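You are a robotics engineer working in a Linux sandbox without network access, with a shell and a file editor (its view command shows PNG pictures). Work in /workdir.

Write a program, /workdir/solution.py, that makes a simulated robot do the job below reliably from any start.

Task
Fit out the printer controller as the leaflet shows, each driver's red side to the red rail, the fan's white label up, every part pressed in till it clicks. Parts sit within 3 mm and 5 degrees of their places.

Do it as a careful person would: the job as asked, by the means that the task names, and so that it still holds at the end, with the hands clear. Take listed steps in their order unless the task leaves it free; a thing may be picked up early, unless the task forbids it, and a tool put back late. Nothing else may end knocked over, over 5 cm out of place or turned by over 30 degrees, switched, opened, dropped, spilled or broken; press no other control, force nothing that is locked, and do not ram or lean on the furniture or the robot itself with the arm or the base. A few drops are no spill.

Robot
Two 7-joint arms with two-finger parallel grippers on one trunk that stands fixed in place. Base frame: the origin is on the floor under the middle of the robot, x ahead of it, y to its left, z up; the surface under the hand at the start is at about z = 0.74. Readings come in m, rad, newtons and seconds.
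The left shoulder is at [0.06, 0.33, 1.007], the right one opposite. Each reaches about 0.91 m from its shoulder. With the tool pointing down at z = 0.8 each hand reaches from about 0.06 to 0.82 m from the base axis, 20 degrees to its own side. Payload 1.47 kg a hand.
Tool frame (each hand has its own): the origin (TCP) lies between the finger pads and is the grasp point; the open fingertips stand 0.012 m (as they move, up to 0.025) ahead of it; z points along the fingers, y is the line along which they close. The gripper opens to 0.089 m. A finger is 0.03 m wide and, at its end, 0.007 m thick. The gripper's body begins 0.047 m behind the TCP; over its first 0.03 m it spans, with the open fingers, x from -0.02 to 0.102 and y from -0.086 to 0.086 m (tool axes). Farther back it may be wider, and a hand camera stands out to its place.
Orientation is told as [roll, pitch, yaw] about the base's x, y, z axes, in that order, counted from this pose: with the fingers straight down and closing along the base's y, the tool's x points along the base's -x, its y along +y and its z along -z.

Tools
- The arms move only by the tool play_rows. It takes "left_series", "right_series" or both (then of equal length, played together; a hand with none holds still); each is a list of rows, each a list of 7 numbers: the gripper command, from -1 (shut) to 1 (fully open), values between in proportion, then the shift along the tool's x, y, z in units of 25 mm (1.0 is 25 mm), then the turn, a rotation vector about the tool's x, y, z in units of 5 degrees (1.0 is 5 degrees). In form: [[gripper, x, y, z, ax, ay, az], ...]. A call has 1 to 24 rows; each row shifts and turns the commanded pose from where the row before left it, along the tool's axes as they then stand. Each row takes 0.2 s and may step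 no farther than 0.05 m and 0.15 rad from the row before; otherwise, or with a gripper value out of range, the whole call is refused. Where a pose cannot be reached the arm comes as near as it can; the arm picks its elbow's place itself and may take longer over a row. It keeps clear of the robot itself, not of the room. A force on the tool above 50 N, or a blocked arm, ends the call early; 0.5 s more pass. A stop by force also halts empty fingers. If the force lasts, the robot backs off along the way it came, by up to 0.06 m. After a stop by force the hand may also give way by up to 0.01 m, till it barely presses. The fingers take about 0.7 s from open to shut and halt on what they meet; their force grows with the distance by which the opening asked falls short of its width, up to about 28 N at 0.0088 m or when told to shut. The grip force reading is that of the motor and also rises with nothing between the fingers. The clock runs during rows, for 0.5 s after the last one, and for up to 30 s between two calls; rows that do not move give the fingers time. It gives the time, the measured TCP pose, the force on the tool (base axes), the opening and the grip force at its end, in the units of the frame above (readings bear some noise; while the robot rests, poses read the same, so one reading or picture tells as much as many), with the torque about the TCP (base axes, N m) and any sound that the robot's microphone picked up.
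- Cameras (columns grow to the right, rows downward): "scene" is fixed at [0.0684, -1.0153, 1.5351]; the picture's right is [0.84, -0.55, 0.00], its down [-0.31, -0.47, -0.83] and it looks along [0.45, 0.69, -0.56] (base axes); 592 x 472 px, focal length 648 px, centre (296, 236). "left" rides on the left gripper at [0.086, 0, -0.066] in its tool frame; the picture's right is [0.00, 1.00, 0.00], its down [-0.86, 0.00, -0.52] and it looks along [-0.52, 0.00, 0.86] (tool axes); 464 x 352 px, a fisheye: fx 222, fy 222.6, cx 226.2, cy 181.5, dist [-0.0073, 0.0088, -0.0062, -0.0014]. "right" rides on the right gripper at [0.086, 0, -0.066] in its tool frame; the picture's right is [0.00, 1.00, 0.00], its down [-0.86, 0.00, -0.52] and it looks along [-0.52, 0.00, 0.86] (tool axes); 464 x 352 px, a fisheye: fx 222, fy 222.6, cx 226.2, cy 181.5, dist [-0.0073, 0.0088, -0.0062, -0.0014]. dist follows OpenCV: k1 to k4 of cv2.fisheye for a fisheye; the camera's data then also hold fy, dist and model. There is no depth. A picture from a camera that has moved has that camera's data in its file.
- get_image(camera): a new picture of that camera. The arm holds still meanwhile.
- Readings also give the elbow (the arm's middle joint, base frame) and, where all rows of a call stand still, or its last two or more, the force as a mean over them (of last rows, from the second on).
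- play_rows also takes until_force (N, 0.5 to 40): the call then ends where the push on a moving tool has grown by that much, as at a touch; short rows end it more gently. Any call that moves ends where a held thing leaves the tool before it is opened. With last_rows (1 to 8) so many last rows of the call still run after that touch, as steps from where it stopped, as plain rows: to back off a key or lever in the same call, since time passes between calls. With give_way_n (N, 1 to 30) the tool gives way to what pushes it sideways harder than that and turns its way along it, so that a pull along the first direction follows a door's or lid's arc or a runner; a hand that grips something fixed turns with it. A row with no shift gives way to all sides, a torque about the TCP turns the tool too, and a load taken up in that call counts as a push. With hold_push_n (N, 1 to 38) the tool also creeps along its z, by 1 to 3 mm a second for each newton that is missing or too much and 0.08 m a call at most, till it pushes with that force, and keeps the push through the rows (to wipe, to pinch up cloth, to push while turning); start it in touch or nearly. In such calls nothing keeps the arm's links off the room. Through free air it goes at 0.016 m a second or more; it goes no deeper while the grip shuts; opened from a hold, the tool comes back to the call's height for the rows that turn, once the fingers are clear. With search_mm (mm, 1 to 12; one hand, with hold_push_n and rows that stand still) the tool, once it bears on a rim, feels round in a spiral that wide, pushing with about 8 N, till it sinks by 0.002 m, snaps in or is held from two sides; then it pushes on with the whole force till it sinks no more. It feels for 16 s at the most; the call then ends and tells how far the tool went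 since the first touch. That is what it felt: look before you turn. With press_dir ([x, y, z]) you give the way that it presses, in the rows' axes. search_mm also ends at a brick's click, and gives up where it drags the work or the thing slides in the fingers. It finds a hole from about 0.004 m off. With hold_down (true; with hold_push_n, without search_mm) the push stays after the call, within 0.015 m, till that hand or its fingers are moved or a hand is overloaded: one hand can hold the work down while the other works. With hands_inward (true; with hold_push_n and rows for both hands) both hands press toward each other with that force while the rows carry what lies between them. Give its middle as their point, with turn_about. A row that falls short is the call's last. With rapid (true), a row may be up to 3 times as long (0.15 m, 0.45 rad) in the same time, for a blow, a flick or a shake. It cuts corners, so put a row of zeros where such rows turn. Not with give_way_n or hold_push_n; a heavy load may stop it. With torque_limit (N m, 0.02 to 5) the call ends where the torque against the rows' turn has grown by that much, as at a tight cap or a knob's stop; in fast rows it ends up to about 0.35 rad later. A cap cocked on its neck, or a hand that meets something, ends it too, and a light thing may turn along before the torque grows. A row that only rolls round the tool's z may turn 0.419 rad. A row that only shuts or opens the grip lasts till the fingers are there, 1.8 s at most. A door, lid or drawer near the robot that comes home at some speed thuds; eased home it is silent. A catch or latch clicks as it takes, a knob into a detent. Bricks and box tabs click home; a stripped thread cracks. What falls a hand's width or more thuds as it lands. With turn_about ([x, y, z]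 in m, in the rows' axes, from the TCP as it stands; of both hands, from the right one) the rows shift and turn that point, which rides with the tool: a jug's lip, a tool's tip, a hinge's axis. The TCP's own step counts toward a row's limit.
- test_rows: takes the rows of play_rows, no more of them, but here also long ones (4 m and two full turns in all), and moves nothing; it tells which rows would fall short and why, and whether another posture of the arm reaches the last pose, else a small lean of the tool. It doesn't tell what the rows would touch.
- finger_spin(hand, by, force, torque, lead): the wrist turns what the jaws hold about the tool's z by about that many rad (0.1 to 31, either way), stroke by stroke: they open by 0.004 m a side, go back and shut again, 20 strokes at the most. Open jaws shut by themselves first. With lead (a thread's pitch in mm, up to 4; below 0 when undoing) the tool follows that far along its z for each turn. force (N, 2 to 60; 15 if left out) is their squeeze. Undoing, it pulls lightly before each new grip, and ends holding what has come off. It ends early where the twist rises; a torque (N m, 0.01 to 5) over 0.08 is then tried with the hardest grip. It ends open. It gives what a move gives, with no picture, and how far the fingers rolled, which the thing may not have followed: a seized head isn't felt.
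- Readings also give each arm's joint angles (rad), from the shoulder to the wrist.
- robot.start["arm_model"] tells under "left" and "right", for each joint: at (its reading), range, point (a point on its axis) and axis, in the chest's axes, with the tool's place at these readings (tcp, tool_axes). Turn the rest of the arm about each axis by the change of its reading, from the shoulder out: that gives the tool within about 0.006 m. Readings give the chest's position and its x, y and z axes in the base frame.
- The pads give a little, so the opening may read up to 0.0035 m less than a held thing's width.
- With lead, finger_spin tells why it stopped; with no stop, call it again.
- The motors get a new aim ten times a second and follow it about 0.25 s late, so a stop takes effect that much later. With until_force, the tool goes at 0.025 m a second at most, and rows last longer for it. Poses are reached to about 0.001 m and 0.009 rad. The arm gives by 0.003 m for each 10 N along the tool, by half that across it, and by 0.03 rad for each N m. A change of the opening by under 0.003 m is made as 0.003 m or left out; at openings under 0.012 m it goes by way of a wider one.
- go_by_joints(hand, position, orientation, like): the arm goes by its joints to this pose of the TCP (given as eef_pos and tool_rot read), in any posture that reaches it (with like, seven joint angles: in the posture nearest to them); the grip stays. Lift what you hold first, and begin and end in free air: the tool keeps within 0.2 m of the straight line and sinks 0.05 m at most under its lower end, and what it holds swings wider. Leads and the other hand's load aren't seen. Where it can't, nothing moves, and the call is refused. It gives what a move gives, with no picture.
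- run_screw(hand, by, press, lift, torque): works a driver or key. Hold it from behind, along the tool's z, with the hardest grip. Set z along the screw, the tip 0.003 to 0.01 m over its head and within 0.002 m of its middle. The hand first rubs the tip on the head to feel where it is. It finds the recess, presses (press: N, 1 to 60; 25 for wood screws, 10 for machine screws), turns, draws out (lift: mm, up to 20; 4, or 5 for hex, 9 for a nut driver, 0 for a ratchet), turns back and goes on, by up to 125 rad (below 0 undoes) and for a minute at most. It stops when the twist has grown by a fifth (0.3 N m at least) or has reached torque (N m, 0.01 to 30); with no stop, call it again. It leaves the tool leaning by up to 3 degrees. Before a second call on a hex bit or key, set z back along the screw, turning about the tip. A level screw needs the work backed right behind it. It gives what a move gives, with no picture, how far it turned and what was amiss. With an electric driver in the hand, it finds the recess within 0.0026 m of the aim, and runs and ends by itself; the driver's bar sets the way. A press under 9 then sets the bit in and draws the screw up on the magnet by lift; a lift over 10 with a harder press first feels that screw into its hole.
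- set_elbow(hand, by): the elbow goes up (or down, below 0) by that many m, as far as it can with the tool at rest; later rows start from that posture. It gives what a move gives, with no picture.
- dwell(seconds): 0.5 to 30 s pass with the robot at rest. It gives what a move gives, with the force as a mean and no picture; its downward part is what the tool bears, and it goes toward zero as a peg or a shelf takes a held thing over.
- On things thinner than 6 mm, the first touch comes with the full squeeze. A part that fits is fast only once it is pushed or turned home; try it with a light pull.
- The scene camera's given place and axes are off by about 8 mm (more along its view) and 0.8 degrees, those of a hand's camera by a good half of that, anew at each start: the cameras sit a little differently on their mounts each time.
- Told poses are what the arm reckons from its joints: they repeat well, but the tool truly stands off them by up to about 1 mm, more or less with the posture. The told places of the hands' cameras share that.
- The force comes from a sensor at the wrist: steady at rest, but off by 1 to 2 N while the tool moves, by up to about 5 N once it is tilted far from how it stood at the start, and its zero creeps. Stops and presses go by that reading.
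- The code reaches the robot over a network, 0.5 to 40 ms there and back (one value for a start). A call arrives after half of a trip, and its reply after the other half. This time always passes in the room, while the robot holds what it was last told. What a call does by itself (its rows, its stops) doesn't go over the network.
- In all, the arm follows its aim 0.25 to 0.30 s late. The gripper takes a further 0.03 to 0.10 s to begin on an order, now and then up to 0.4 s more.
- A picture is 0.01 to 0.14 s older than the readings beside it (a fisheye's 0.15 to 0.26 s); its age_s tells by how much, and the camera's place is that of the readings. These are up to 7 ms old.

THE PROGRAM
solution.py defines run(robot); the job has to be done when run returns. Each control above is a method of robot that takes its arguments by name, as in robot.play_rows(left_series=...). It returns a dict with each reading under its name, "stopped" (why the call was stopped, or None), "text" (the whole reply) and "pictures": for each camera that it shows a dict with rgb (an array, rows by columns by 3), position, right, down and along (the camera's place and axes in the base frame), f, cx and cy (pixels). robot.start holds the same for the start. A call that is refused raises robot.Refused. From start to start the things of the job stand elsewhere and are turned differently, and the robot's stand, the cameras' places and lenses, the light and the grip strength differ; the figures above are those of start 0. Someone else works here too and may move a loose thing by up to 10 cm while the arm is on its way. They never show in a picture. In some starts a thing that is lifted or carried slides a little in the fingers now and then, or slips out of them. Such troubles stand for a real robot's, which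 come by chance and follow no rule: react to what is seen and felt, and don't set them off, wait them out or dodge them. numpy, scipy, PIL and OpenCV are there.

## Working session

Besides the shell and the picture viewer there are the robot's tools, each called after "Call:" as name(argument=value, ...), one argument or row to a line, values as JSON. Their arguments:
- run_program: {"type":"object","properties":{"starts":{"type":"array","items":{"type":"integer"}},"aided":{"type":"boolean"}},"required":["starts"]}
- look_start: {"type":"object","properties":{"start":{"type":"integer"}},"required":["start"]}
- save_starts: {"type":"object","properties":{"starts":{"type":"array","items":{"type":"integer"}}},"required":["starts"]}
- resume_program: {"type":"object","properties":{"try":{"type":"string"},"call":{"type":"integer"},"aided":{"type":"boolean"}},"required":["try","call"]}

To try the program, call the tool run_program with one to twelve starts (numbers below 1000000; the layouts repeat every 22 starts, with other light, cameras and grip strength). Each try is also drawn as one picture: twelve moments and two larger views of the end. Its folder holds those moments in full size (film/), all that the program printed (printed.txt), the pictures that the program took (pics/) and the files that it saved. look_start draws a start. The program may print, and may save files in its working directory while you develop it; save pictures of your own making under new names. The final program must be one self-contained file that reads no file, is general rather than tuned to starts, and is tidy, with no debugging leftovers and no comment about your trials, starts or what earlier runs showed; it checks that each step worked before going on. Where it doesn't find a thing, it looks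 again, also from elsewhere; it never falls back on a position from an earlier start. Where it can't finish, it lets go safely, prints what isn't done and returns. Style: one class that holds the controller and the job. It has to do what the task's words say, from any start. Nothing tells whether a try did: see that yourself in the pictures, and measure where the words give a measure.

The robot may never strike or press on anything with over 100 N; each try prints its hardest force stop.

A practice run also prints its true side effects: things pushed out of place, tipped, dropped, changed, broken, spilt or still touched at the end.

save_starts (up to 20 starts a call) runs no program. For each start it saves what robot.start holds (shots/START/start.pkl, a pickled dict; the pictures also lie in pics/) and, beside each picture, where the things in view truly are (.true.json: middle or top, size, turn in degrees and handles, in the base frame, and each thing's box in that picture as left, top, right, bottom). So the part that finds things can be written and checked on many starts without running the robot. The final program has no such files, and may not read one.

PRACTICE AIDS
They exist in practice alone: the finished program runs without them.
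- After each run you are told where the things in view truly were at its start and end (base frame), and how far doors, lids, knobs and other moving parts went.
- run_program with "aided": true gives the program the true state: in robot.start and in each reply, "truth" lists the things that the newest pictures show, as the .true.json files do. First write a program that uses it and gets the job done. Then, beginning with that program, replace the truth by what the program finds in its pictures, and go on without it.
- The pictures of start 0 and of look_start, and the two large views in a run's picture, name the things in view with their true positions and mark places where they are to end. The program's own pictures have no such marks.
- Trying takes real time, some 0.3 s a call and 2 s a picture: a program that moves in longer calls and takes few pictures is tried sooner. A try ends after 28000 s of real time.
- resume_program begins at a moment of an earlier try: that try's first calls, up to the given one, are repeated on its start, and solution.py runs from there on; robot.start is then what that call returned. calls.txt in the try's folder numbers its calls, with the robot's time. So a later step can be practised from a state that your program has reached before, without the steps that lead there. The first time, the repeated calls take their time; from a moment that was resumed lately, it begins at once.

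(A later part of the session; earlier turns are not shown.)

```bash
cd /workdir; cat src/g_planning.py src/h_handling.py
```

```text
    # ------------------------------------------------------------ planning

    def groups(self, kind):
        if kind.groups is None:
            kind.groups = grasp_groups(kind.model)
        return kind.groups

    def obstacles(self, skip=None):
        heights = self.heights(skip)
        return Record(bare=heights, tight=widened(heights, 1), roomy=widened(heights, 4), coarse=widened(heights, 10))

    def room(self, kind, T, obstacles, most_lean):
        """For a thing at a pose, what each grasp of each group costs for its nearness to the obstacles."""
        costs = {}
        for number, group in enumerate(self.groups(kind)):
            turn = T[:3, :3] @ group.turn
            if lean(turn) > most_lean or abs(turn[2, 1]) > .35:
                continue
            places, (fingers, body) = put(T, group.places), (points @ turn.T for points in hand_outline(group.width, group.opening))
            fingers, body = fingers[np.argsort(fingers[:, 2])[:280]], body[np.argsort(body[:, 2])[:300]]
            free = np.arange(len(places))
            for count in (8, 60):
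                free = free[gaps(obstacles.tight, places[free], fingers[:count]) > 0]
            gap, wide_gap = (gaps(heights, places[free], fingers) for heights in (obstacles.tight, obstacles.roomy))
            body_gap = gaps(obstacles.coarse, places[free], body)
            cost = np.full(len(places), np.inf)
            cost[free] = np.where((gap > 0) & (body_gap > .004), .8 * (wide_gap < 0), np.inf)
            cost[free] += .3 * np.exp(-abs(gap) / .0015) + 1.5 * np.exp(-abs(body_gap) / .005)
            if np.isfinite(cost.min()):
                costs[number] = cost + .3 * (lean(turn) / STEEPEST) ** 4 + 4 * turn[2, 1] ** 2
        return costs

    def effort(self, tools):
        """For each hand and tool pose, how awkward it is to be there and a little above."""
        both = np.r_[tools, raised(tools, .06)]
        return np.array([postures(self.arms[hand], both)[1].reshape(2, -1).max(0) for hand in SIDE])

    def berth(self, kind, T, obstacles, most_lean=STEEPEST, **facts):
        """A pose in which a thing may be taken or left, with the costs of the grasps there."""
        room, groups = self.room(kind, T, obstacles, most_lean), self.groups(kind)
        tools = [T @ pose(groups[k].turn, groups[k].places[(cost + groups[k].cost).argmin()]) for k, cost in room.items()]
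        effort = dict(zip(room, self.effort(np.array(tools)).T[..., None])) if room else {}
        return Record(**{'poses': T[None], 'room': room, 'effort': effort, 'value': np.full(1, np.inf), 'lands': None,
                         'toll': 0, 'base': None, **facts})

    def spots(self, kind, obstacles):
        """A free place on the table for each hand to set things down at."""
        clear = np.uint8(self.table & (obstacles.tight[cells(TILES)] < TABLE + MM))
        margin = cv2.distanceTransform(clear, cv2.DIST_L2, 5)[::5, ::5] * TILE * MM - norm(kind.model.size[:2]) / 2
        places = TILES[::5, ::5] - BOARD[2] * Z
        merit = 3 * np.minimum(margin, .07) - 9 * (margin < .02)
        return [places.reshape(-1, 3)[(merit - norm(places - [.4, .24 * side, TABLE])).argmax()] for side in SIDE.values()]

    def spot_efforts(self, spot, obstacles):
        """The effort of each hand at a spot, by the tool's yaw and pitch."""
        angles = grid(YAWS, PITCHES)
        tools = pose(rot(angles[:, :1] * Z) @ rot(angles[:, 1:] * Y) @ DOWN, spot)
        fingers, body = hand_outline(18, 30)
        tools = shifted(tools, -tools[:, :3, 2] * tip_reach(18) * MM + np.outer(.003 + .015 * abs(np.sin(angles[:, 1])), Z))
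        if tuple(spot) not in self.efforts:
            self.efforts[tuple(spot)] = self.effort(tools)
        blocked = clearance(widened(obstacles.coarse - (obstacles.coarse < TABLE + MM), 8), tools, body) < .004
        return np.where(blocked, np.inf, self.efforts[tuple(spot)]).reshape(2, len(YAWS), len(PITCHES))

    def table_berths(self, kind, obstacles):
        """The thing's resting poses on the free spots, and the leaning poses from which it falls upright."""
        if kind.stances is None:
            stances = [(aligning(up, Z), 0) for up in kind.rests]
            stances += [(rot(s * angle * DEG * axis), angle / 40) for angle in range(6, (kind.slack or 0) + 1, 6)
                        for axis in (X, Y) for s in (-1, 1)]
            flat = Record(tight=None, roomy=None, coarse=None)
            kind.stances = [(turn, toll, self.room(kind, resting(kind.model, turn, np.zeros(3)), flat, STEEPEST))
                            for turn, toll in stances]
        spots, berths = self.spots(kind, obstacles), []
        tables = np.array([self.spot_efforts(spot, obstacles) for spot in spots])
        for turn, toll, room in kind.stances:
            effort = {}
            for number in room:
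                yaw, pitch, _ = Rotation.from_matrix(turn @ kind.groups[number].turn @ DOWN).as_euler('ZYX')
                column = tables[..., abs(PITCHES - pitch).argmin()]
                effort[number] = np.hstack(np.roll(column, -round(yaw / YAWS[1]), 2))
            poses = np.vstack([resting(kind.model, rot(np.outer(YAWS, Z)) @ turn, spot) for spot in spots])
            berths.append(Record(poses=poses, room=room, effort=effort, value=np.full(len(poses), np.inf), toll=toll,
                                 lands=berths[0] if toll else None, base=None))
        return berths

    def holder_berths(self, thing, obstacles):
        berths = []
        for holder in self.things:
            taken = any(t is not thing and t is not holder and norm(self.middle(t) - self.middle(holder)) < .018 for t in self.things)
            if holder.name == thing.kind.holder and not taken:
                for T in holder.pose @ turned([0, np.pi]):
                    home = self.berth(thing.kind, raised(T, thing.kind.perch), obstacles, base=holder, toll=.3)
                    berths += [home, self.berth(thing.kind, raised(T, thing.kind.perch + .002), obstacles, base=holder, toll=.5, lands=home)]
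        return berths

    def seat_berths(self, kind, seat, obstacles):
        berths, (base,) = [], self.named(seat.base)
        for T in base.pose @ seat.pose @ turned(np.arange(kind.turns) * 2 * np.pi / kind.turns):
            berth = self.berth(kind, T, obstacles, tilt(T) + DEG, base=base, value=np.zeros(1))
            for number, cost in berth.room.items():
                group = kind.groups[number]
                cost += 200 * norm(group.places[:, :2]) + (5 if kind.holder else .3) * abs(group.turn[0, 1])
            berths.append(berth)
        return berths

    def moves(self, kind, source, targets):
        """The cost from each pose of the source, for each target and group of grasps and for both hands."""
        for target in targets:
            value = (target.lands or target).value + target.toll + 1
            if np.isfinite(value.min()):
                for number in source.room.keys() & target.room.keys():
                    costs = source.room[number] + target.room[number] + kind.groups[number].cost
                    arrival = target.effort[number] + value
                    yield costs.min() + source.effort[number] + arrival.min(1, keepdims=True), target, number, costs, arrival

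    def plan(self, thing, seat, earlier=None):
        """The first move of the cheapest chain that brings a thing to its seat, or without one to a free spot.
        A thing that offers no proper grasp is pinched as it lies, only to be put down again."""
        kind, obstacles = thing.kind, self.obstacles(thing)
        stops = on_table = self.table_berths(kind, obstacles)
        if seat:
            stops = on_table + self.holder_berths(thing, obstacles)
            seats = self.seat_berths(kind, seat, obstacles)
            for _, stop in itertools.product(range(3), stops):
                if stop.lands is None:
                    for total, *_ in self.moves(kind, stop, seats + stops):
                        stop.value = np.minimum(stop.value, total.min(0))
            stops = [stop for stop in stops + seats if not (thing.odd and stop.base)]
        else:
            for stop in stops:
                stop.value[:] = 0
        gap = clearance(self.floor, thing.pose[None], kind.skin)[0]
        source = self.berth(kind, raised(thing.pose, -gap * (abs(gap) < .0015)), obstacles)
        move = self.choose(thing, source, stops, obstacles, earlier)
        if move:
            move.seat = seat if move.base and move.base.kind.large else None
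        stubborn = move is None or len(thing.failures) % 4 > 1 and (thing.odd or self.in_case(thing))
        if stubborn and not kind.large and any(np.isfinite(stop.value).any() for stop in on_table):
            return self.pinch(thing, obstacles, earlier) or move
        return move

    def bias(self, thing, hand, turn, earlier):
        """What a grasp costs more for being like those that have failed, or less for being like the earlier plan's."""
        failed = sum(hand == other and np.trace(turn @ past.T) > 2.9 for other, past in thing.failures)
        kept = earlier is not None and hand == earlier.hand and np.trace(turn @ earlier.turn.T) > 2.97
        return 1.5 * failed - kept + .2 * (hand in self.parked)

    def choose(self, thing, source, targets, obstacles, earlier):
        """The cheapest move from the source to one of the targets."""
        kind, options = thing.kind, []
        for total, target, number, costs, arrival in self.moves(kind, source, targets):
            turn = thing.pose[:3, :3] @ kind.groups[number].turn
            for index, hand in enumerate(SIDE):
                cost = total[index, 0] + self.bias(thing, hand, turn, earlier)
                options.append((cost, hand, target, kind.groups[number], costs.argmin(), arrival[index].argmin(), turn))
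        for cost, hand, target, group, place, which, turn in sorted(options, key=lambda option: option[0])[:40]:
            grasp, end = pose(group.turn, group.places[place]), target.poses[which]
            tools = np.array([source.poses[0], end]) @ grasp
            fingers, body = hand_outline(group.width, group.opening)
            if (np.isfinite(cost + self.effort(tools)[list(SIDE).index(hand)].sum())
                    and clearance(obstacles.coarse, tools, body).min() > .003):
                wide = clearance(obstacles.tight, tools, hand_outline(group.width, group.opening + 6)[0]) > -.0001
                return Record(hand=hand, grasp=grasp, turn=turn, width=group.width, openings=group.opening + 5 * wide, cost=cost,
                              gap=clearance(obstacles.tight, tools[:1], fingers)[0], rough=False, start=thing.pose, end=end,
                              lands=(target.lands or target).poses[which], base=target.base,
                              within=None if target.base is None else inv(target.base.pose) @ end)
        return None

    def pinch(self, thing, obstacles, earlier):
        """A move that only lifts a thing, by whatever stands out. A poor hold is taken once all else has been tried."""
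        found = pinches(thing.kind.model, thing.pose, (obstacles.bare, obstacles.tight), len(thing.failures))
        options = [(rating, tool @ turned(flip), width, opening) for rating, tool, width, opening in zip(*found) for flip in (0, np.pi)
                   if width > 0 and rating > (-3 if len(thing.failures) > 3 else .5)]
        moves = []
        for (rating, tool, width, opening), *efforts in zip(options, *self.effort(np.array([o[1] for o in options])) if options else ()):
            if clearance(obstacles.roomy, tool[None], hand_outline(round(width), round(opening))[1])[0] > .002:
                moves += [Record(hand=hand, grasp=inv(thing.pose) @ tool, turn=tool[:3, :3], width=width, openings=[opening] * 2, gap=0,
                                 cost=effort - rating + self.bias(thing, hand, tool[:3, :3], earlier), rough=True, start=thing.pose)
                          for hand, effort in zip(SIDE, efforts) if np.isfinite(effort)]
        return min(moves, key=lambda move: move.cost, default=None)
    # ------------------------------------------------------------ handling

    def hover(self, hand, target, least=.025):
        """Travels to a pose right above target, clear of everything."""
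        opening = round(self.width(hand))
        lack = .008 - clearance(widened(self.heights(), 10), target[None], np.r_[(*hand_outline(opening, opening), self.load)])[0]
        return self.travel(hand, raised(target, max(least, lack)))

    def lower(self, hand, target, beyond=0., force=4):
        """Feels its way straight down to target and a little beyond; returns how far above target it ended."""
        height = self.tool(hand)[2, 3] - target[2, 3]
        if self.line(hand, raised(target, height)) and self.line(hand, raised(target, .011), .005, until_force=5):
            self.line(hand, raised(target, -beyond), .002, until_force=force)
        self.note('lower', hand, target)
        return self.tool(hand)[2, 3] - target[2, 3]

    def rise(self, hand, height):
        """Goes up by the joints, which also ends what push is left."""
        target = raised(self.tool(hand), height)
        return self.swing(hand, target, self.joints(hand), 0) or self.line(hand, target)

    def holds(self, hand, width):
        return self.width(hand) > max(width - 2.5, 1)

    def release(self, hand, opening):
        self.grip(hand, opening)
        self.held, self.load = None, np.zeros((0, 3))
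        self.rise(hand, .015)
        self.line(hand, raised(self.tool(hand), .025))

    def approach(self, thing, seat):
        """Plans a move and hovers over its grasp, until a picture from there bears the plan out."""
        earlier, checked = None, []
        for _ in range(6):
            move = self.plan(thing, seat, earlier)
            self.note('plan', thing, move)
            if move is None:
                return None
            hand, target = move.hand, thing.pose @ move.grasp
            if earlier and hand == earlier.hand and np.trace(move.turn @ earlier.turn.T) > 2.97:
                return move
            self.take_up(hand)
            self.grip(hand, move.openings[0])
            if not self.hover(hand, target):
                thing.failures.append((hand, move.turn))
                earlier = None
                continue
            view, earlier = self.snap(hand), move
            for other in self.others(thing, *checked):
                near = not other.seat and self.distance(thing, other) < (.1 if other.name == 'lid' else .04)
                if (near or other.name == 'case' and self.in_case(thing)) and not self.track(other, view) and other.name not in HOLDERS:
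                    earlier, checked = None, checked + [other]
                    self.inspect(other)
            if not self.track(thing, view):
                thing.failures.append((hand, move.turn))
                thing.inspected = False
            if self.unsettled or not thing.inspected:
< truncated lines 239-255 >
...self.in_case(thing) and not self.comes_free(hand, tare):
                    self.line(hand, gripped, .003, until_force=8)
                elif self.line(hand, raised(gripped, .03), .01) and self.holds(hand, 0 if loosely else move.width):
                    move.width = self.width(hand)
                    return True
        thing.failures.append((hand, move.turn))
        self.release(hand, move.openings[0])
        return False

    def comes_free(self, hand, tare):
        """Lifts a little; false if the case or anything else that is heavy hangs on."""
        self.line(hand, raised(self.tool(hand), .008), .002, 3, until_force=10)
        self.note('weight', tare, self.weight(hand))
        return self.weight(hand) - tare < 2.5

    def slide(self, thing, move, view):
        """How the held thing has moved between the pads: across, down and round the line of closing."""
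        expected = view.tool @ inv(move.grasp)
        frame = pose(aligning(view.tool[:3, 2], -Z) @ view.tool[:3, :3], put(expected, thing.kind.model.middle))
        starts = [shifted(expected, down * MM * frame[:3, 2]) for down in (0, 3, 6, -3)]
        thing.pose = self.best_fit(thing, view, starts, (1, .3, 3, .3, 5, .3), frame[:3, :3])
        return untwist(inv(frame) @ thing.pose @ inv(expected) @ frame)[[0, 2, 4]]

    def set_down(self, thing, move, end, lands, beyond):
        """Lowers the held thing to a pose, lets go and looks how it came to rest."""
        hand = move.hand
        left = self.lower(hand, end @ move.grasp, beyond, 3)
        self.release(hand, move.openings[1])
        thing.pose, thing.views, thing.inspected, thing.odd, thing.failures = lands, [], False, False, []
        thing.moves += 1
        if left < .006 and lean(self.tool(hand)) < 45 * DEG:
            self.things = self.others(thing)
            found = self.identify([thing.name], self.middle(thing), [self.snap(hand)], .008)
            self.things.append(thing)
            if found and self.alike(found, thing, 20 * DEG) and found.sureness > .8:
                self.update(thing, found)
            self.note('set down', thing, found, lands)

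    def set_aside(self, thing, move):
        """Puts the held thing down as it is, to be taken anew; if it has slipped out, looks for it below the hand."""
        hand, index = move.hand, list(SIDE).index(move.hand)
        if self.holds(hand, 0):
            self.rise(hand, .03)
            spot = self.spots(thing.kind, self.obstacles())[index]
            ends = resting(thing.kind.model, rot(np.outer(YAWS, Z)) @ (self.tool(hand) @ inv(move.grasp))[:3, :3], spot)
            for end in [*ends[np.argsort(self.effort(ends @ move.grasp)[index])[:3]], move.start]:
                if self.holds(hand, 0) and self.hover(hand, end @ move.grasp):
                    return self.set_down(thing, move, end, end, .008)
        if self.holds(hand, 0):
            self.line(hand, raised(self.tool(hand), TABLE - self.tool(hand)[2, 3]), .005, until_force=3)
        self.note('dropped', thing)
        self.release(hand, move.openings[0])
        self.things, below, unsettled = self.others(thing), self.tool(hand)[:3, 3] * [1, 1, 0] + TABLE * Z, self.unsettled
        views = self.look(below, .26)
        self.search(thing.name, views + self.look(below, .2, views) or [self.snap(hand)], True)
        self.unsettled = unsettled

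    def press(self, hand):
        """Presses down harder and harder, giving way to the sides, till a click is heard."""
        for force in (10, 18, 27, 33, 38):
            if not self.clicked:
                self.play(hand, np.zeros((6, 6)), hold_push_n=force, give_way_n=1.5)
                self.note('press', hand, force)
        return self.clicked

    def deliver(self, thing, move):
        """Carries the held thing to where the move ends; false if it is still held, or lost."""
        hand, base = move.hand, move.base
        if not self.hover(hand, move.end @ move.grasp) or not self.holds(hand, move.width):
            return False
        if base is None:
            self.set_down(thing, move, move.end, move.lands, .003)
            return True
        view = self.snap(hand)
        slide = self.slide(thing, move, view)
        self.note('slide', thing, slide)
        if not self.track(base, view):
            base.inspected, self.unsettled = False, base.name in HOLDERS
            return False
        if abs(slide / [.0015, .0045, 6 * DEG]).max() > 1:
            return False
        if abs(slide / [.0015, .0015, 2.5 * DEG]).max() > 1:
            move.grasp = inv(thing.pose) @ view.tool
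        end = base.pose @ move.within
        if not move.seat:
            self.set_down(thing, move, end, end @ inv(move.end) @ move.lands, 0)
            return True
        self.clicked = False
        if self.lower(hand, end @ move.grasp, .002, 5) > .0105 or not self.press(hand):
            base.inspected = False
            return False
        self.release(hand, move.openings[1])
        self.confirm(thing, move)
        return True

    def confirm(self, thing, move):
        """Records a thing that has clicked as seated, if one of three pictures shows it in its place."""
        thing.pose, thing.views, thing.odd = move.base.pose @ move.within, [], False
        views = [self.snap(move.hand)]
        self.track(move.base, views[0])
        wanted = self.thing(thing.name, move.base.pose @ move.within)
        for _ in range(3):
            thing.pose = wanted.pose
            thing.pose = self.refine(thing, views[-1:], (3, 3, 1.5, 4, 4, 4))
            sureness, clarity = self.shown(thing, views[-1], np.zeros((1, 3)))[1], self.clarity(thing, views[-1])
            self.note('confirm', thing, wanted, sureness, clarity)
            if (sureness > .3 or clarity > .1) and self.alike(thing, wanted, 6 * DEG, .003):
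                thing.pose, thing.seat = wanted.pose, Record(base=move.seat.base, pose=move.within)
                return
            views += self.look(self.middle(wanted), .21 if thing.kind.large else .135, views, thing)
        thing.pose, thing.inspected = wanted.pose, False

    def transfer(self, thing, seat):
        """Makes one move with a thing, toward its seat or else out of the way; false if no move was found."""
        move = self.approach(thing, seat)
        if move is None:
            return self.unsettled or not thing.inspected
        if not self.take(thing, move):
            thing.inspected = False
        elif move.rough or not self.deliver(thing, move):
            self.set_aside(thing, move)
        return True

    # ------------------------------------------------------------ the case

    def support(self, poses):
        """For poses of the case, the height of the top that would bear it under every socket; NaN if it would rock."""
        sockets = np.array([(x, y, 0, 1 / MM) for name in PARTS for x, y in KINDS[name].sockets]) * MM
        rim = np.c_[KINDS['case'].hull, np.ones(len(KINDS['case'].hull))]
        on = self.on_board(np.einsum('nab,mb->nma', poses[:, :3], sockets), -.01).all(1)
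        off = ~self.on_board(np.einsum('nab,mb->nma', poses[:, :3], rim), .004).any(1)
        return np.where(on, TABLE + BOARD[2], np.where(off, TABLE, np.nan))

    def stretch(self, poses, name, socket):
        """For poses of the case, how far an arm must reach to serve a socket, and the holder that goes with it."""
        points, reaches = poses[:, :2, :2] @ np.multiply(socket, MM) + poses[:, :2, 3], []
        for arm in self.arms.values():
            holder = min((norm(t.pose[:2, 3] - arm.points[0, :2]) for t in self.named(KINDS[name].holder)), default=0)
            reaches.append(np.maximum(norm(points - arm.points[0, :2]), holder))
        return np.min(reaches, 0)

    def settle_case(self, jobs):
        """Slides the case, if need be, to where it lies firmly and the next of the (name, socket) jobs is within reach."""
        for _ in range(10):
            case = self.find('case')
            if case is None:
                return False
            if np.isfinite(self.support(case.pose[None])[0]) and self.stretch(case.pose[None], *jobs[0])[0] < REACH:
                return True
            level = levelled(case.pose)
            shifts = grid(*[np.arange(-.2, .201, .008)] * 2, [0])
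            ends = shifted(level, shifts)
            tops = np.array([self.support(shifted(ends, .008 * s * X)) for s in (-1, 1)]).T
            cost = np.where(tops[:, 0] == tops[:, 1], norm(shifts), np.inf) + 3 * np.maximum(.43 - ends[:, 0, 3], 0)
            cost += .3 * (tops[:, 0] > self.support(case.pose[None]))
            for number, job in enumerate(jobs):
                cost += np.maximum(self.stretch(ends, *job) - REACH + .015, 0) * (1.5 if number else 30)
            hull = put(level, case.kind.hull)
            cost += np.where(self.table[tuple(np.floor_divide(cells(hull[::7] + shifts[:, None]), TILE))].all(1), 0, np.inf)
            blocking = []
            for t in self.others(case):
                if not t.seat:
                    outline = np.unique(put(inv(level) @ t.pose, t.kind.hull)[:, :2].round(3), axis=0)[:, None]
                    hit, steps = np.zeros(len(shifts), bool), shifts @ level[:3, :2]
                    for share in np.linspace(.1, 1, 10):
                        hit |= (abs(outline - share * steps) < case.kind.model.size[:2] / 2 + .003).all(-1).any(0)
                    cost[hit] += .12 if t.name in PARTS else np.inf
                    blocking.append((t, hit))
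            best = cost.argmin()
            if not np.isfinite(cost[best]):
                return False
            blockers = [t for t, hit in blocking if hit[best]]
            self.note('case', shifts[best], blockers)
            if not blockers:
                self.drag(case, raised(ends[best], tops[best, 0] - case.kind.hull[:, 2].min() - ends[best, 2, 3]))
            elif blockers[0].inspected or self.inspect(blockers[0]):
                self.transfer(blockers[0], None)
        return False

    def drag(self, case, end):
        """Takes the case by a wall and slides it to a pose."""
        shift = (end - case.pose)[:3, 3]
        if end[2, 3] > TABLE + .016 and np.isnan(self.support(case.pose[None])[0]):
            way = [raised(shifted(end, -shift * [1, 1, 0]), .007), raised(end, .007), end]
        else:
            way = [shifted(case.pose, shift * [1, 1, 0]), end]
        path = np.vstack([between(a, b, np.linspace(0, 1, 6)) for a, b in zip([case.pose] + way, way)])
        walls = [(x, s * 53.1, 0) for x in range(-56, 57, 8) for s in (-1, 1)] + [(s * 83.1, y, 90) for y in range(-24, 25, 8) for s in (-1, 1)]
        grasps = np.array([pose(rot((turn + flip) * DEG * Z) @ DOWN, np.array([x, y, 2.5 + tip_reach(2)]) * MM)
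                           for x, y, turn in walls for flip in (0, 180)])
        fingers, body = hand_outline(10, 13)
        level = levelled(case.pose)
        inside = [self.thing(t.name, level @ inv(case.pose) @ t.pose) for t in self.things if t is case or t.seat]
        heights = widened(stamped(np.zeros_like(self.ground), inside), 1)
        around = widened(stamped(self.ground, [t for t in self.others(case) if not t.seat]), 4)
        free = clearance(heights, level @ grasps, np.r_[fingers[abs(fingers[:, 1]) > .0055], body]) > 0
        free &= np.min([clearance(around, T @ grasps, np.r_[fingers, body]) for T in path], 0) > 0
        case.inspected, grasps = False, grasps[free]
        if not free.any():
            return
        arms = (case.pose @ grasps)[:, :3, 3] - case.pose[:3, 3]
        cost = np.maximum(self.effort(case.pose @ grasps), self.effort(end @ grasps))
        cost += 10 * abs(np.cross(arms, shift)[:, 2]) / norm(shift) + 6 * arms[:, 0] + 2 * norm(arms)
        for index, number in np.transpose(np.unravel_index(np.argsort(cost, None)[:3], cost.shape)):
            hand, grasp = list(SIDE)[index], grasps[number]
            self.take_up(hand)
            self.grip(hand, 13)
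            if self.hover(hand, case.pose @ grasp):
                tare = self.weight(hand)
                if self.track(case, self.snap(hand)) and self.lower(hand, case.pose @ grasp) < .003:
                    self.grip(hand, 0)
                    for T in way:
                        moved = self.holds(hand, 0) and self.line(hand, T @ grasp, .004, until_force=10)
                        self.note('drag', hand, T @ grasp)
                        if not moved:
                            break
                    if self.holds(hand, 0) and self.weight(hand) - tare > 2.5:
                        self.line(hand, raised(self.tool(hand), -.007), .002, until_force=4)
                    self.place(case, self.tool(hand) @ inv(grasp))
                    self.unsettled = True
                self.release(hand, 13)
                return

    # ------------------------------------------------------------ the job

    def fit(self, name, socket, jobs):
        """Brings one part of this name into a socket; true once it has clicked and is seen in its place."""
        base, height = ('lid', LID_TOP) if name == 'fan' else ('case', CASE_RIM if name == 'lid' else .5)
        seat = Record(base=base, pose=pose(position=np.array([*socket, height]) * MM))
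        for _ in range(24):
            thing = (self.find(base) if name == 'fan' else self.settle_case(jobs)) and self.find(name)
            if not thing:
                return False
            if self.named(base) and not self.transfer(thing, seat):
                self.make_room(thing, seat)
            if thing.seat:
                return True
        return False

    def make_room(self, thing, seat):
        """For a thing that no move was found for: moves a loose part away from it, or else from its holders and seat."""
        if self.plan(thing, None):
            places = [self.thing(thing.name, self.named(seat.base)[0].pose @ seat.pose)] + self.named(thing.kind.holder)
        else:
            places = [thing]
        thing.failures += [(None, np.eye(3))] * 4
        thing.inspected = False
        loose = [(min(self.distance(place, t) for place in places) - 2 * (self.middle(t)[2] - TABLE - BOARD[2]), t)
                 for t in self.others(thing) if t.name in PARTS and not t.seat]
        for distance, other in sorted(loose, key=lambda pair: pair[0] + .005 * len(pair[1].failures))[:3]:
            if distance < .05 and self.inspect(other) and self.transfer(other, None):
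                return

    def run(self):
        jobs = [(name, socket) for name in PARTS for socket in KINDS[name].sockets]
        try:
            while jobs and self.fit(*jobs[0], jobs):
                self.note('fitted', *jobs[0])
                jobs.pop(0)
        finally:
            for hand in SIDE:
                self.park(hand)
            print('Not fitted: ' + ', '.join(name for name, _ in jobs) if jobs else 'All parts are fitted.')


def run(robot):
    Fitter(robot).run()
```

```bash
cd /workdir; cat src/e_robot.py src/d_grasps.py src/dev_tail.py src/dev_drop.py
```

```text
# ---------------------------------------------------------------- the robot and the job

TABLE = .74
MAP_CORNER, MAP_SIZE = np.array([.1, -.75]), (1050, 1500)
TILE = 3
TILES = np.dstack([*(np.indices(np.floor_divide(MAP_SIZE, TILE)) * TILE * MM + (MAP_CORNER + MM)[:, None, None]),
                   np.full(np.floor_divide(MAP_SIZE, TILE), TABLE + BOARD[2])])
STEEPEST, REACH = 61 * DEG, .69
YAWS, PITCHES = np.arange(0, 360, 15) * DEG, np.arange(-60, 61, 7.5) * DEG
RESTING, FREE = (6, 6, .5, .3, .3, 20), (6, 6, 6, 20, 20, 20)


def cells(points):
    index = np.clip(((points[..., :2] - MAP_CORNER) / MM + .5).astype(int), 0, np.subtract(MAP_SIZE, 1))
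    return index[..., 0], index[..., 1]


def clearance(heights, tools, points):
    """For each tool pose, how far the lowest of the points is above the height map."""
    world = points @ tools[:, :3, :3].transpose(0, 2, 1) + tools[:, None, :3, 3]
    return (world[..., 2] - heights[cells(world)]).min(1, initial=1)


def gaps(heights, places, points):
    """Like clearance, for one set of points moved to each of the places; without a map, above a height of 0."""
    if heights is None:
        return places[:, 2] + points[:, 2].min()
    rows, columns = cells(places)
    index = (rows * MAP_SIZE[1] + columns)[:, None] + np.rint(points[:, :2] / MM).astype(int) @ [MAP_SIZE[1], 1]
    return places[:, 2] + (np.float32(points[:, 2]) - heights.take(index, mode='clip')).min(1)


def widened(heights, margin):
    return cv2.dilate(heights, np.ones((2 * margin + 1,) * 2, np.uint8))


def narrowed(mask, margin):
    return cv2.erode(mask, np.ones((2 * margin + 1,) * 2, np.uint8))


def stamped(ground, things):
    """A height map with the things' solids put on it."""
    heights = np.zeros_like(ground)
    poses = [levelled(t.pose) if tilt(t.pose) < 2 * DEG else t.pose for t in things]
    solids = [corners for t, T in zip(things, poses) for corners in put(T, t.kind.model.corners)]
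    for corners in sorted(solids, key=lambda corners: corners[:, 2].max()):
        cv2.fillConvexPoly(heights, cv2.convexHull(np.int32(np.transpose(cells(corners)[::-1]))), corners[:, 2].max())
    return np.maximum(heights, ground)


class Fitter:
    def __init__(self, robot):
        self.robot, self.reading = robot, robot.start
        self.arms = {hand: arm_model(robot.start, hand) for hand in SIDE}
        self.lenses = {hand: lens_model(robot.start['pictures'][hand]) for hand in SIDE}
        self.mounts, self.opening, self.parked = {}, {}, set()
        for hand in SIDE:
            picture = robot.start['pictures'][hand]
            camera = pose(np.transpose([picture[key] for key in ('right', 'down', 'along')]), picture['position'])
            self.mounts[hand] = inv(self.tool(hand)) @ camera
            self.opening[hand] = self.width(hand)
        self.gains, self.likelihood = dict.fromkeys(SIDE, 1.), colour_table()
        self.ground = np.full(MAP_SIZE, TABLE + .07, np.float32)
        self.floor = np.full(MAP_SIZE, TABLE, np.float32)
        self.board = self.table = self.held = None
        self.clicked, self.unsettled = False, True
        self.things, self.load, self.efforts = [], np.zeros((0, 3)), {}

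    # ------------------------------------------------------------ moving

    def tool(self, hand):
        turn = Rotation.from_euler('xyz', self.reading[hand + '_tool_rot']).as_matrix()
        return pose(turn @ DOWN, self.reading[hand + '_eef_pos'])

    def joints(self, hand):
        return np.array(self.reading[hand + '_joint angles'])

    def width(self, hand):
        return self.reading[hand + '_width'] / MM

    def weight(self, hand):
        return -self.reading[hand + '_force'][2]

    def call(self, control, **arguments):
        """True if the call ran to its end, false if it was stopped, None if it was refused."""
        try:
            self.reading = getattr(self.robot, control)(**arguments)
        except self.robot.Refused as refusal:
            self.note('refused', refusal)
            return None
        self.clicked |= 'snap' in str(self.reading.get('heard'))
        return not self.reading['stopped']

    def play(self, hand, steps, **options):
        """Plays twists of the tool as rows; false if the call was stopped."""
        grip = np.clip(self.opening[hand] / 44.5 - 1, -1, 1)
        rows = np.c_[np.full(len(steps), grip), steps / np.repeat([.025, 5 * DEG], 3)].tolist()
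        return all(self.call('play_rows', **{hand + '_series': rows[i:i + 24]}, **options) for i in range(0, len(rows), 24))

    def grip(self, hand, opening):
        self.opening[hand] = opening
        self.play(hand, np.zeros((3, 6)))

    def line(self, hand, target, pace=.03, settle=2, **options):
        """Moves the tool straight to target; false if it was stopped on the way."""
        start = self.tool(hand)
        way = untwist(inv(start) @ target)
        count = int(max(norm(way[:3]) / pace, norm(way[3:]) / .12)) + 1
        poses = between(start, target, np.linspace(0, 1, count + 1))
        return self.play(hand, np.r_[untwist(inv(poses[:-1]) @ poses[1:]), np.zeros((settle, 6))], **options)

    def swing(self, hand, target, joints, splits=3):
        """Goes to a pose by the joints; a way that is refused is gone in halves."""
        angles = Rotation.from_matrix(target[:3, :3] @ DOWN).as_euler('xyz')
        done = self.call('go_by_joints', hand=hand, position=target[:3, 3].tolist(), orientation=angles.tolist(), like=joints.tolist())
        if done is None and splits:
            halfway = (self.joints(hand) + joints) / 2
            legs = (forward(self.arms[hand], halfway[None])[0][0], halfway), (target, joints)
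            return all(self.swing(hand, *leg, splits - 1) for leg in legs)
        return bool(done)

    def arrived(self, hand, target):
        return norm(untwist(inv(self.tool(hand)) @ target) * [1, 1, 1, .08, .08, .08]) < 3 * MM

    def route(self, hand, target):
        """A way to a pose that keeps clear of everything: where to rise to first, and the legs to go by the joints.
        It is as low as it may be; at need the arm folds on the way, or is drawn in at its ends."""
        arm, heights, opening = self.arms[hand], self.airspace(), round(self.width(hand))
        points = np.r_[(*hand_outline(opening, opening), self.load)]
        ends, share = np.array([self.tool(hand), target]), np.linspace(0, 1, 21)
        lowest = (ends[:, 2, :3] @ points.T).min(1) + ends[:, 2, 3]
        outward = (ends[:, :3, 3] - arm.points[0]) * [1, 1, 0]
        levels = TABLE + np.array([0, .05, .07, .09, .12, .15, .12, .15, .2])
        for drawn, (level, fold) in itertools.product((0, .08), zip(levels, [0] * 6 + [.4] * 3)):
            rises = np.maximum(level - lowest, 0)
            first, last = shifted(raised(ends, rises), -drawn * outward * (norm(outward) > .6)[:, None] * (rises > 0)[:, None])
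            start = postures(arm, first[None], self.joints(hand))[0][0] if rises[0] else self.joints(hand)
            (goal,), (cost,) = postures(arm, last[None])
            path = start + np.outer(share, goal - start) + np.outer(1 - abs(2 * share - 1), [0, -fold, 0, 0, 0, 0, 0])
            tools = forward(arm, path)[0]
            margin = .006 + .025 * min(1, abs(goal - start).max()) * np.sin(np.pi * share)
            slopes = np.r_[between(ends[0], first, share[4::4]), between(target, last, share[4::4])]
            if (np.isfinite(cost) and (clearance(heights, tools, points) > margin).all()
                    and (not drawn or clearance(heights, slopes, points).min() > 0)):
                stray = norm(tools[:, :3, 3] - between(first, last, share)[:, :3, 3]).max()
                split = fold or stray > .12 or tools[:, 2, 3].min() < min(first[2, 3], last[2, 3]) - .035
                return first if rises[0] else None, [(tools[10], path[10])] * bool(split) + [(last, goal)]
        return None, []

    def travel(self, hand, target):
        """Brings the tool to a pose in free air; false if it didn't get there."""
        first, legs = self.route(hand, target)
        self.parked.discard(hand)
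        return (bool(legs) and (first is None or self.line(hand, first, settle=0)) and all(self.swing(hand, *leg) for leg in legs)
                and self.line(hand, target) and self.arrived(hand, target))

    def park(self, hand):
        if hand not in self.parked:
            side = SIDE[hand]
            self.travel(hand, pose(rot(side * 130 * DEG * Z) @ DOWN, [.33, .56 * side, 1.06]))
            self.parked.add(hand)

    def take_up(self, hand):
        """Clears the way for one hand by parking the other."""
        self.park('left' if hand == 'right' else 'right')



# ---------------------------------------------------------------- grasps

def pad_contact(face):
    """For each place of a pad's tip over a depth raster of 0.5 mm: the level it meets and the area (mm2) it touches."""
    level = cv2.dilate(face, np.ones((73, 61), np.uint8), anchor=(30, 72))
    area = np.zeros_like(face)
    for height in np.unique(face)[1:]:
        touched = cv2.boxFilter(np.float32(face > height - .35), -1, (61, 73), anchor=(30, 72), normalize=False,
                                borderType=cv2.BORDER_CONSTANT)
        area[level == height] = touched[level == height] / 4
    near = np.ones((5, 5), np.uint8)
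    return level, cv2.erode(area, near) * (cv2.dilate(level, near) - cv2.erode(level, near) < .4)


def grasp_groups(shape):
    """The ways to pinch a shape that hold with an error of 1 mm, grouped by the tool's turn and the width."""
    low, high, middle = shape.corners[:, 0] / MM, shape.corners[:, 7] / MM, shape.middle / MM
    half = int(min(norm(shape.size) / MM / 2, 36)) + 14
    steps, groups = np.arange(-half, half + .1, .5), []
    for axis, closing in enumerate(np.eye(3)):
        others = [k for k in range(3) if k != axis]
        narrow = high[:, axis] - low[:, axis] < 80
        opening = max(high[narrow, axis].max() - low[narrow, axis].min() + 4.5, 12.5)
        for angle in np.arange(0, 360, 5) * DEG:
            along = rot(angle * closing) @ (Y if axis == 2 else -Z)
            across = np.cross(closing, along)
            raster = middle + steps[:, None, None] * along + steps[:, None] * across
            inside = np.all([(raster[..., k, None] >= low[:, k]) & (raster[..., k, None] <= high[:, k]) for k in others], 0)
            (a, area_a), (b, area_b) = (pad_contact(np.float32(np.where(inside, side, -99).max(-1)))
                                        for side in (high[:, axis], -low[:, axis]))
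            raster[..., axis] = (a - b) / 2
            depth = steps[inside.any((1, 2))].max() + 4
            keep = np.ix_(np.flatnonzero(steps < depth)[::2], np.flatnonzero(steps % 1.5 == 0))
            widths, areas, places = np.round(a + b)[keep], np.minimum(area_a, area_b)[keep], raster[keep]
            for rounded in np.unique(widths[(areas > 4) & (widths < 80) & (widths > (axis == 2) * (opening - 6))]):
                chosen = (widths == rounded) & (areas > 4)
                width = float((a + b)[keep][chosen].max())
                groups += [Record(turn=np.transpose([s * across, s * closing, along]), width=width, opening=opening,
                                  places=(places[chosen] - tip_reach(width) * along) * MM, cost=14 / areas[chosen] + (width < 4))
                           for s in (1, -1)]
    return groups


PAD_EDGE = np.r_[grid(np.linspace(-15, 15, 16), [0]), grid([-15, 15], np.arange(-2, -25, -2.5))]
RIB_EDGE = np.r_[grid(np.linspace(-7.6, 7.6, 7), [-12]), grid([-7.6, 7.6], [-15, -18, -21, -24])]


def rate_pinches(trials, points, middle, maps):
    """Rates pinches (yaw, pitch, shift along and across the pads, opening, gap shut to) of points round a middle (mm),
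    with the fingers as low as each height map allows. Gives the ratings, and the tool poses and widths on the first map."""
    yaw, pitch, along, across, opening, shut = trials.T
    turns, outline = np.float32(rot(np.outer(yaw * DEG, Z)) @ rot(np.outer(pitch * DEG, Y)) @ DOWN), []
    for edge, sweep in ((PAD_EDGE, np.linspace(shut / 2, opening / 2 + 7, 10, axis=1)), (RIB_EDGE, opening[:, None] / 2 + [10, 14])):
        edges = np.broadcast_arrays(edge[:, 0], np.c_[sweep, -sweep][..., None], edge[:, 1])
        outline.append(np.stack(edges, -1).reshape(len(trials), -1, 3))
    tips, rating = np.c_[along, across, 0 * along][:, None], 0
    world = middle + np.float32(np.hstack(outline) + tips) @ turns.transpose(0, 2, 1) * MM
    for heights in maps[::-1]:
        lift = np.maximum((heights[cells(world)] - world[..., 2]).max(1) / MM + .2, -8)
        x, y, z = (points @ turns - tips - lift[:, None, None] * turns[:, 2:]).transpose(2, 0, 1)
        depth = np.clip(np.minimum(15 - abs(x), -z - .5), -1, 4)
        sides = [np.where(depth > .5, s * y, -99).max(1) for s in (1, -1)]
        width = np.maximum(sum(sides), 0)
        bite = np.min([np.where(s * y > (side - 2 - .1 * width)[:, None], depth, 0).max(1) for s, side in zip((1, -1), sides)], 0)
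        slack = opening / 2 - np.where(depth > -1, abs(y), 0).max(1)
        unswept = np.maximum(shut / 2 + .7 - np.maximum(np.minimum(*sides), 0), 0)
        rating += (bite + 4 * np.maximum(depth, 0).mean(1) ** .5 - 2 * np.maximum(2 - slack, 0) - 2 * unswept
                   - .08 * width - .02 * opening - (pitch / 50) ** 2) / len(maps)
    offsets = (turns @ np.c_[along, across, -tip_reach(width)][..., None])[..., 0] + np.outer(lift, Z)
    return rating, pose(turns, middle + offsets * MM), width


def pinches(shape, T, maps, seed):
    """Good ways to pinch a shape that lies anyhow, by random search: their ratings, tool poses, widths and openings."""
    random, middle, count = np.random.default_rng(seed), put(T, shape.middle), 9000
    points = shell(shape.corners[:, [0, 7]].transpose(0, 2, 1) / MM, max(2, shape.size[0] / MM / 12))
    points = np.float32((put(T, points) - middle) / MM)
    yaw, across = random.uniform(0, 180, count), random.normal(0, 2, count)
    extents = points[:, :2] @ [-np.sin(yaw * DEG), np.cos(yaw * DEG)]
    widths = np.ptp(extents, axis=0)
    trials = np.c_[yaw, random.uniform(-55, 55, count), random.uniform(-18, 18, count), extents.max(0) - widths / 2 + across,
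                   widths + 4 + 2 * abs(across), widths * random.uniform(.3, .9, count)]
    for stage in range(10):
        flat = trials.reshape(-1, 6)
        ratings = np.hstack([rate_pinches(some, points, middle, maps)[0] for some in np.array_split(flat, len(flat) // 400)])
        best = trials[np.arange(80), ratings.reshape(80, -1).argmax(1)] if stage else trials[np.argsort(-ratings)[:80]]
        trials = best[:, None] + random.normal(0, 1, (80, 20, 6)) * [4, 5, 2, 1, 1.2, 1.5] * .8 ** stage * (np.arange(20) > 0)[:, None]
        trials = np.clip(trials, [-360, -58, -99, -99, 12.5, 0], [360, 58, 99, 99, 88, 88])
    return (*rate_pinches(best, points, middle, maps), best[:, 4])


import pickle,time,traceback,resource
np.set_printoptions(suppress=True,linewidth=200,precision=1)
def eul(T): return (Rotation.from_matrix(T[:3,:3]@DOWN).as_euler('ZYX')/DEG).round().astype(int)
class Dev(Fitter):
    def __init__(s,robot):
        super().__init__(robot); s.out=open('log.txt','w'); s.log=[]; s.n=0; s.tr=[]; s.fin=''; s.ev=[]; s.p=[]
    def say(s,*a): print('[%d/%d]'%(s.n,len(s.log)),*a,flush=True,file=s.out)
    def err(s,t):
        c=[k for k in s.tr if 'size' in k and t.name.split()[-1].replace('module','wifi') in k['name'].replace('lid fan','fan')]
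        if not c: return ''
        k=min(c,key=lambda k:norm(k['centre']-s.middle(t))); return 'TRUE%s t%d'%((s.middle(t)-k['centre'])*1e3,k['tilt'])
    def d(s,t): return 'None' if t is None else '%s%s@%s t%d s%.1f %s'%(t.name,'(odd)' if t.odd else '',(s.middle(t)*1e3).round().astype(int),tilt(t.pose)/DEG,t.sureness,s.err(t))
    def note(s,w,*a):
        mm=lambda T:untwist(T)/np.repeat([MM,DEG],3)
        if w=='travel': return
        elif w=='finalists': s.fin=' '.join('%s%d:t%d:c%d'%('o'*t.odd,t.merit-max(k.merit for k in a[0]),tilt(t.pose)/DEG,100*t.clarity) for t in sorted(a[0],key=lambda t:-t.merit))
        elif w=='inspect': s.say('inspect',s.d(a[1]) if a[1] else a[0].name+' NOT FOUND at %s'%(s.middle(a[0])*1e3).round(),'|',s.fin[:60])
        elif w=='track': s.say('  track',s.d(a[0]),'moved',(s.middle(a[0])-put(a[1],a[0].kind.model.middle))*1e3,rotvec(a[0].pose@inv(a[1]))/DEG,'s%.1f a%d'%a[2:4],'c%.2f'%s.clarity(a[0],a[4]))
        elif w=='track lost': s.say('  TRACK LOST',s.d(a[0]),'s%.1f a%d'%a[2:4],'c%.2f'%s.clarity(a[0],a[4]))
        elif w=='survey': s.say('survey',*['\n     '+s.d(t) for t in s.things[6:]])
        elif w=='plan':
            t,m=a; s.say(' plan',t.name,'NONE' if m is None else '%s w%.0f/%.0f %s ROUGH c%.1f'%(m.hand,m.width,m.openings[0],eul(t.pose@m.grasp),m.cost) if m.rough else '%s w%.0f %s>%s t%d gap%.1f %s c%.1f'%(m.hand,m.width,eul(t.pose@m.grasp),eul(m.end@m.grasp)[:2],tilt(m.end)/DEG,m.gap*1e3,'ROUGH' if m.rough else 'SEAT' if m.seat else 'holder' if m.base else (m.end[:2,3]*1e3).round(),m.cost))
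        elif w in('lower','drag'): s.say(' ',w,(s.tool(a[0])-a[1])[:3,3]*1e3,rotvec(s.tool(a[0])@inv(a[1]))/DEG,'F',np.array(s.reading[a[0]+'_force']),'stop' if s.reading['stopped'] else '','w%.1f'%s.width(a[0])); s.goal=a[1]
        elif w=='press': s.say('  press',a[1],(s.tool(a[0])-s.goal)[:3,3]*1e3,rotvec(s.tool(a[0])@inv(s.goal))/DEG,'F',np.array(s.reading[a[0]+'_force']),'CLICK' if s.clicked else '')
        elif w=='gripped': s.say('  gripped %.1f want %.1f'%(s.width(a[0]),a[1].width))
        elif w=='set down': s.say('  set down',s.d(a[1]),'ok' if a[0].inspected else 'UNSURE',(s.middle(a[1])-put(a[2],a[0].kind.model.middle))*1e3 if a[1] else '',s.fin)
        elif w=='slide': s.say('  slide',a[1]/[MM,MM,DEG],s.err(a[0]))
        elif w=='confirm': s.say('  confirm',s.d(a[0]),'off',mm(inv(a[1].pose)@a[0].pose),'s%.1f c%.2f'%a[2:],'yaw',[(k['yaw'],k['tilt']) for k in s.tr if 'size' in k and norm(k['centre']-s.middle(a[0]))<.005],round(np.arctan2(*a[0].pose[1::-1,0])/DEG))
        elif w=='case': s.say('case shift',a[0]*1e3,[t.name for t in a[1]])
        elif w=='dropped': s.say('DROPPED',a[0].name)
        else: s.say(w.upper(),*a)
        if w=='inspect' and a[1]: s.update(*a)
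        if w in('track','inspect','slide','confirm','set down','survey','plan','track lost'): s.ev.append((w,s.n,len(s.log),[(t.name,t.pose,t.odd,t.inspected,t.seat and (t.seat.base,t.seat.pose),t is s.held,t is a[0] if a else False) for t in s.things],s.board))
    def set_aside(s,thing,move): s.say('SET ASIDE',thing.name,'w%.1f'%s.width(move.hand)); return super().set_aside(thing,move)
    def overview(s,shift=0.): s.say('OVERVIEW'); return super().overview(shift)
    def call(s,control,**k):
        s.n+=1; ok=super().call(control,**k)
        if s.reading.get('heard') and s.reading['heard']!='snap': s.say('   HEARD',s.reading['heard'])
        if ok is False and 'as much as was asked' not in s.reading['stopped']: s.say('   STOP',control,s.reading['stopped'][:150])
        return ok
    def travel(s,hand,target):
        ok=super().travel(hand,target)
        if not ok: s.say('   TRAVEL FAILED',hand,target[:3,3]*1e3,eul(target),'at',s.tool(hand)[:3,3]*1e3,eul(s.tool(hand)))
        return ok
    def snap(s,hand):
        r=s.robot.get_image(camera=hand); p=r['pictures'][hand]; s.n+=1
        s.log.append(dict(hand=hand,tool=s.tool(hand),width=s.width(hand),tag=None,truth=r.get('truth')))
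        s.tr=(s.tr if len(s.log)<9 else [])+(r.get('truth') or [])
        return Record(hand=hand,lens=s.lenses[hand],image=p['rgb']*np.float32(s.gains[hand]/255),tool=s.tool(hand),fingers=finger_model(s.width(hand)))
def run(robot):
    t0=time.time(); f=Dev(robot)
    try: f.run()
    except Exception as e: open('trace.txt','w').write(traceback.format_exc()); print('Traceback',repr(e),[x.lineno for x in traceback.extract_tb(e.__traceback__)])
    finally:
        print('calls',f.n,'pics',len(f.log),'cpu %.0f'%time.process_time(),'clock',f.reading['clock'],'MB',resource.getrusage(0).ru_maxrss//1024,'real %.0f'%(time.time()-t0))
        st={k:v for k,v in robot.start.items() if k!='text'}; pickle.dump(dict(start=st,log=f.log,ev=f.ev,state=(f.mounts,f.gains,f.board,f.ground,f.table)),open('log.pkl','wb'))
class GiveUp(Exception): pass
Plain=Dev
class Dev(Plain):
    def run(s):
        s.rng=np.random.default_rng(int(abs(s.joints('left')).sum()*1e5)+int(s.robot.start['pictures']['left']['rgb'].sum()))
        jobs=[(name,socket) for name in PARTS for socket in KINDS[name].sockets]
        P={'blue driver':0,'yellow driver':0,'plug':0,'red fuse':1,'blue fuse':1,'wifi module':1,'lid':2,'fan':2}; failed=[]
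        for i,job in enumerate(jobs):
            if 'lid' in failed: break
            s.quota=int(P[job[0]])+int(s.rng.random()<P[job[0]]%1); s.count=0; s.job=job[0]
            try: ok=s.fit(*job,jobs[i:])
            except GiveUp: ok=False
            if ok: s.note('fitted',*job)
            else:
                s.say('GAVE UP',*job); failed.append(job[0])
                for t in s.named(job[0]): t.seat=Record(base='case',pose=inv(s.named('case')[0].pose)@t.pose)
        for hand in SIDE: s.park(hand)
        print('Not fitted: '+str(failed) if failed else 'All parts are fitted.')
    def transfer(s,thing,seat):
        s.count+=1
        if s.count>15: raise GiveUp
        return super().transfer(thing,seat)
    def deliver(s,thing,move):
        if not(move.seat and s.quota): return super().deliver(thing,move)
        s.quota-=1; hand=move.hand; big=thing.name in('lid','fan')
        aim=put(move.base.pose,np.r_[s.rng.uniform(-1,1,2)*(([.02,.02] if s.quota else [.1,.09]) if big else [.07,.042]),0])
        step=rot(s.rng.uniform(0,6.3)*Z)@X*s.rng.uniform(0,.02)
        target=move.end@move.grasp; target=shifted(target,(aim-target[:3,3])*[1,1,0]-2*step+Z*s.rng.uniform(.035,.06 if big else .075))
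        if s.hover(hand,target,0):
            d=list(s.tool(hand)[:3,:3].T@step/.025)+[0,0,0]; g=min(1,(move.width+14)/44.5-1)
            s.call('play_rows',**{hand+'_series':[[-1]+d]+[[g]+d]*4}); s.grip(hand,0)
            s.say('DRILL',thing.name,put(inv(move.base.pose),aim)*1e3)
        return False
```

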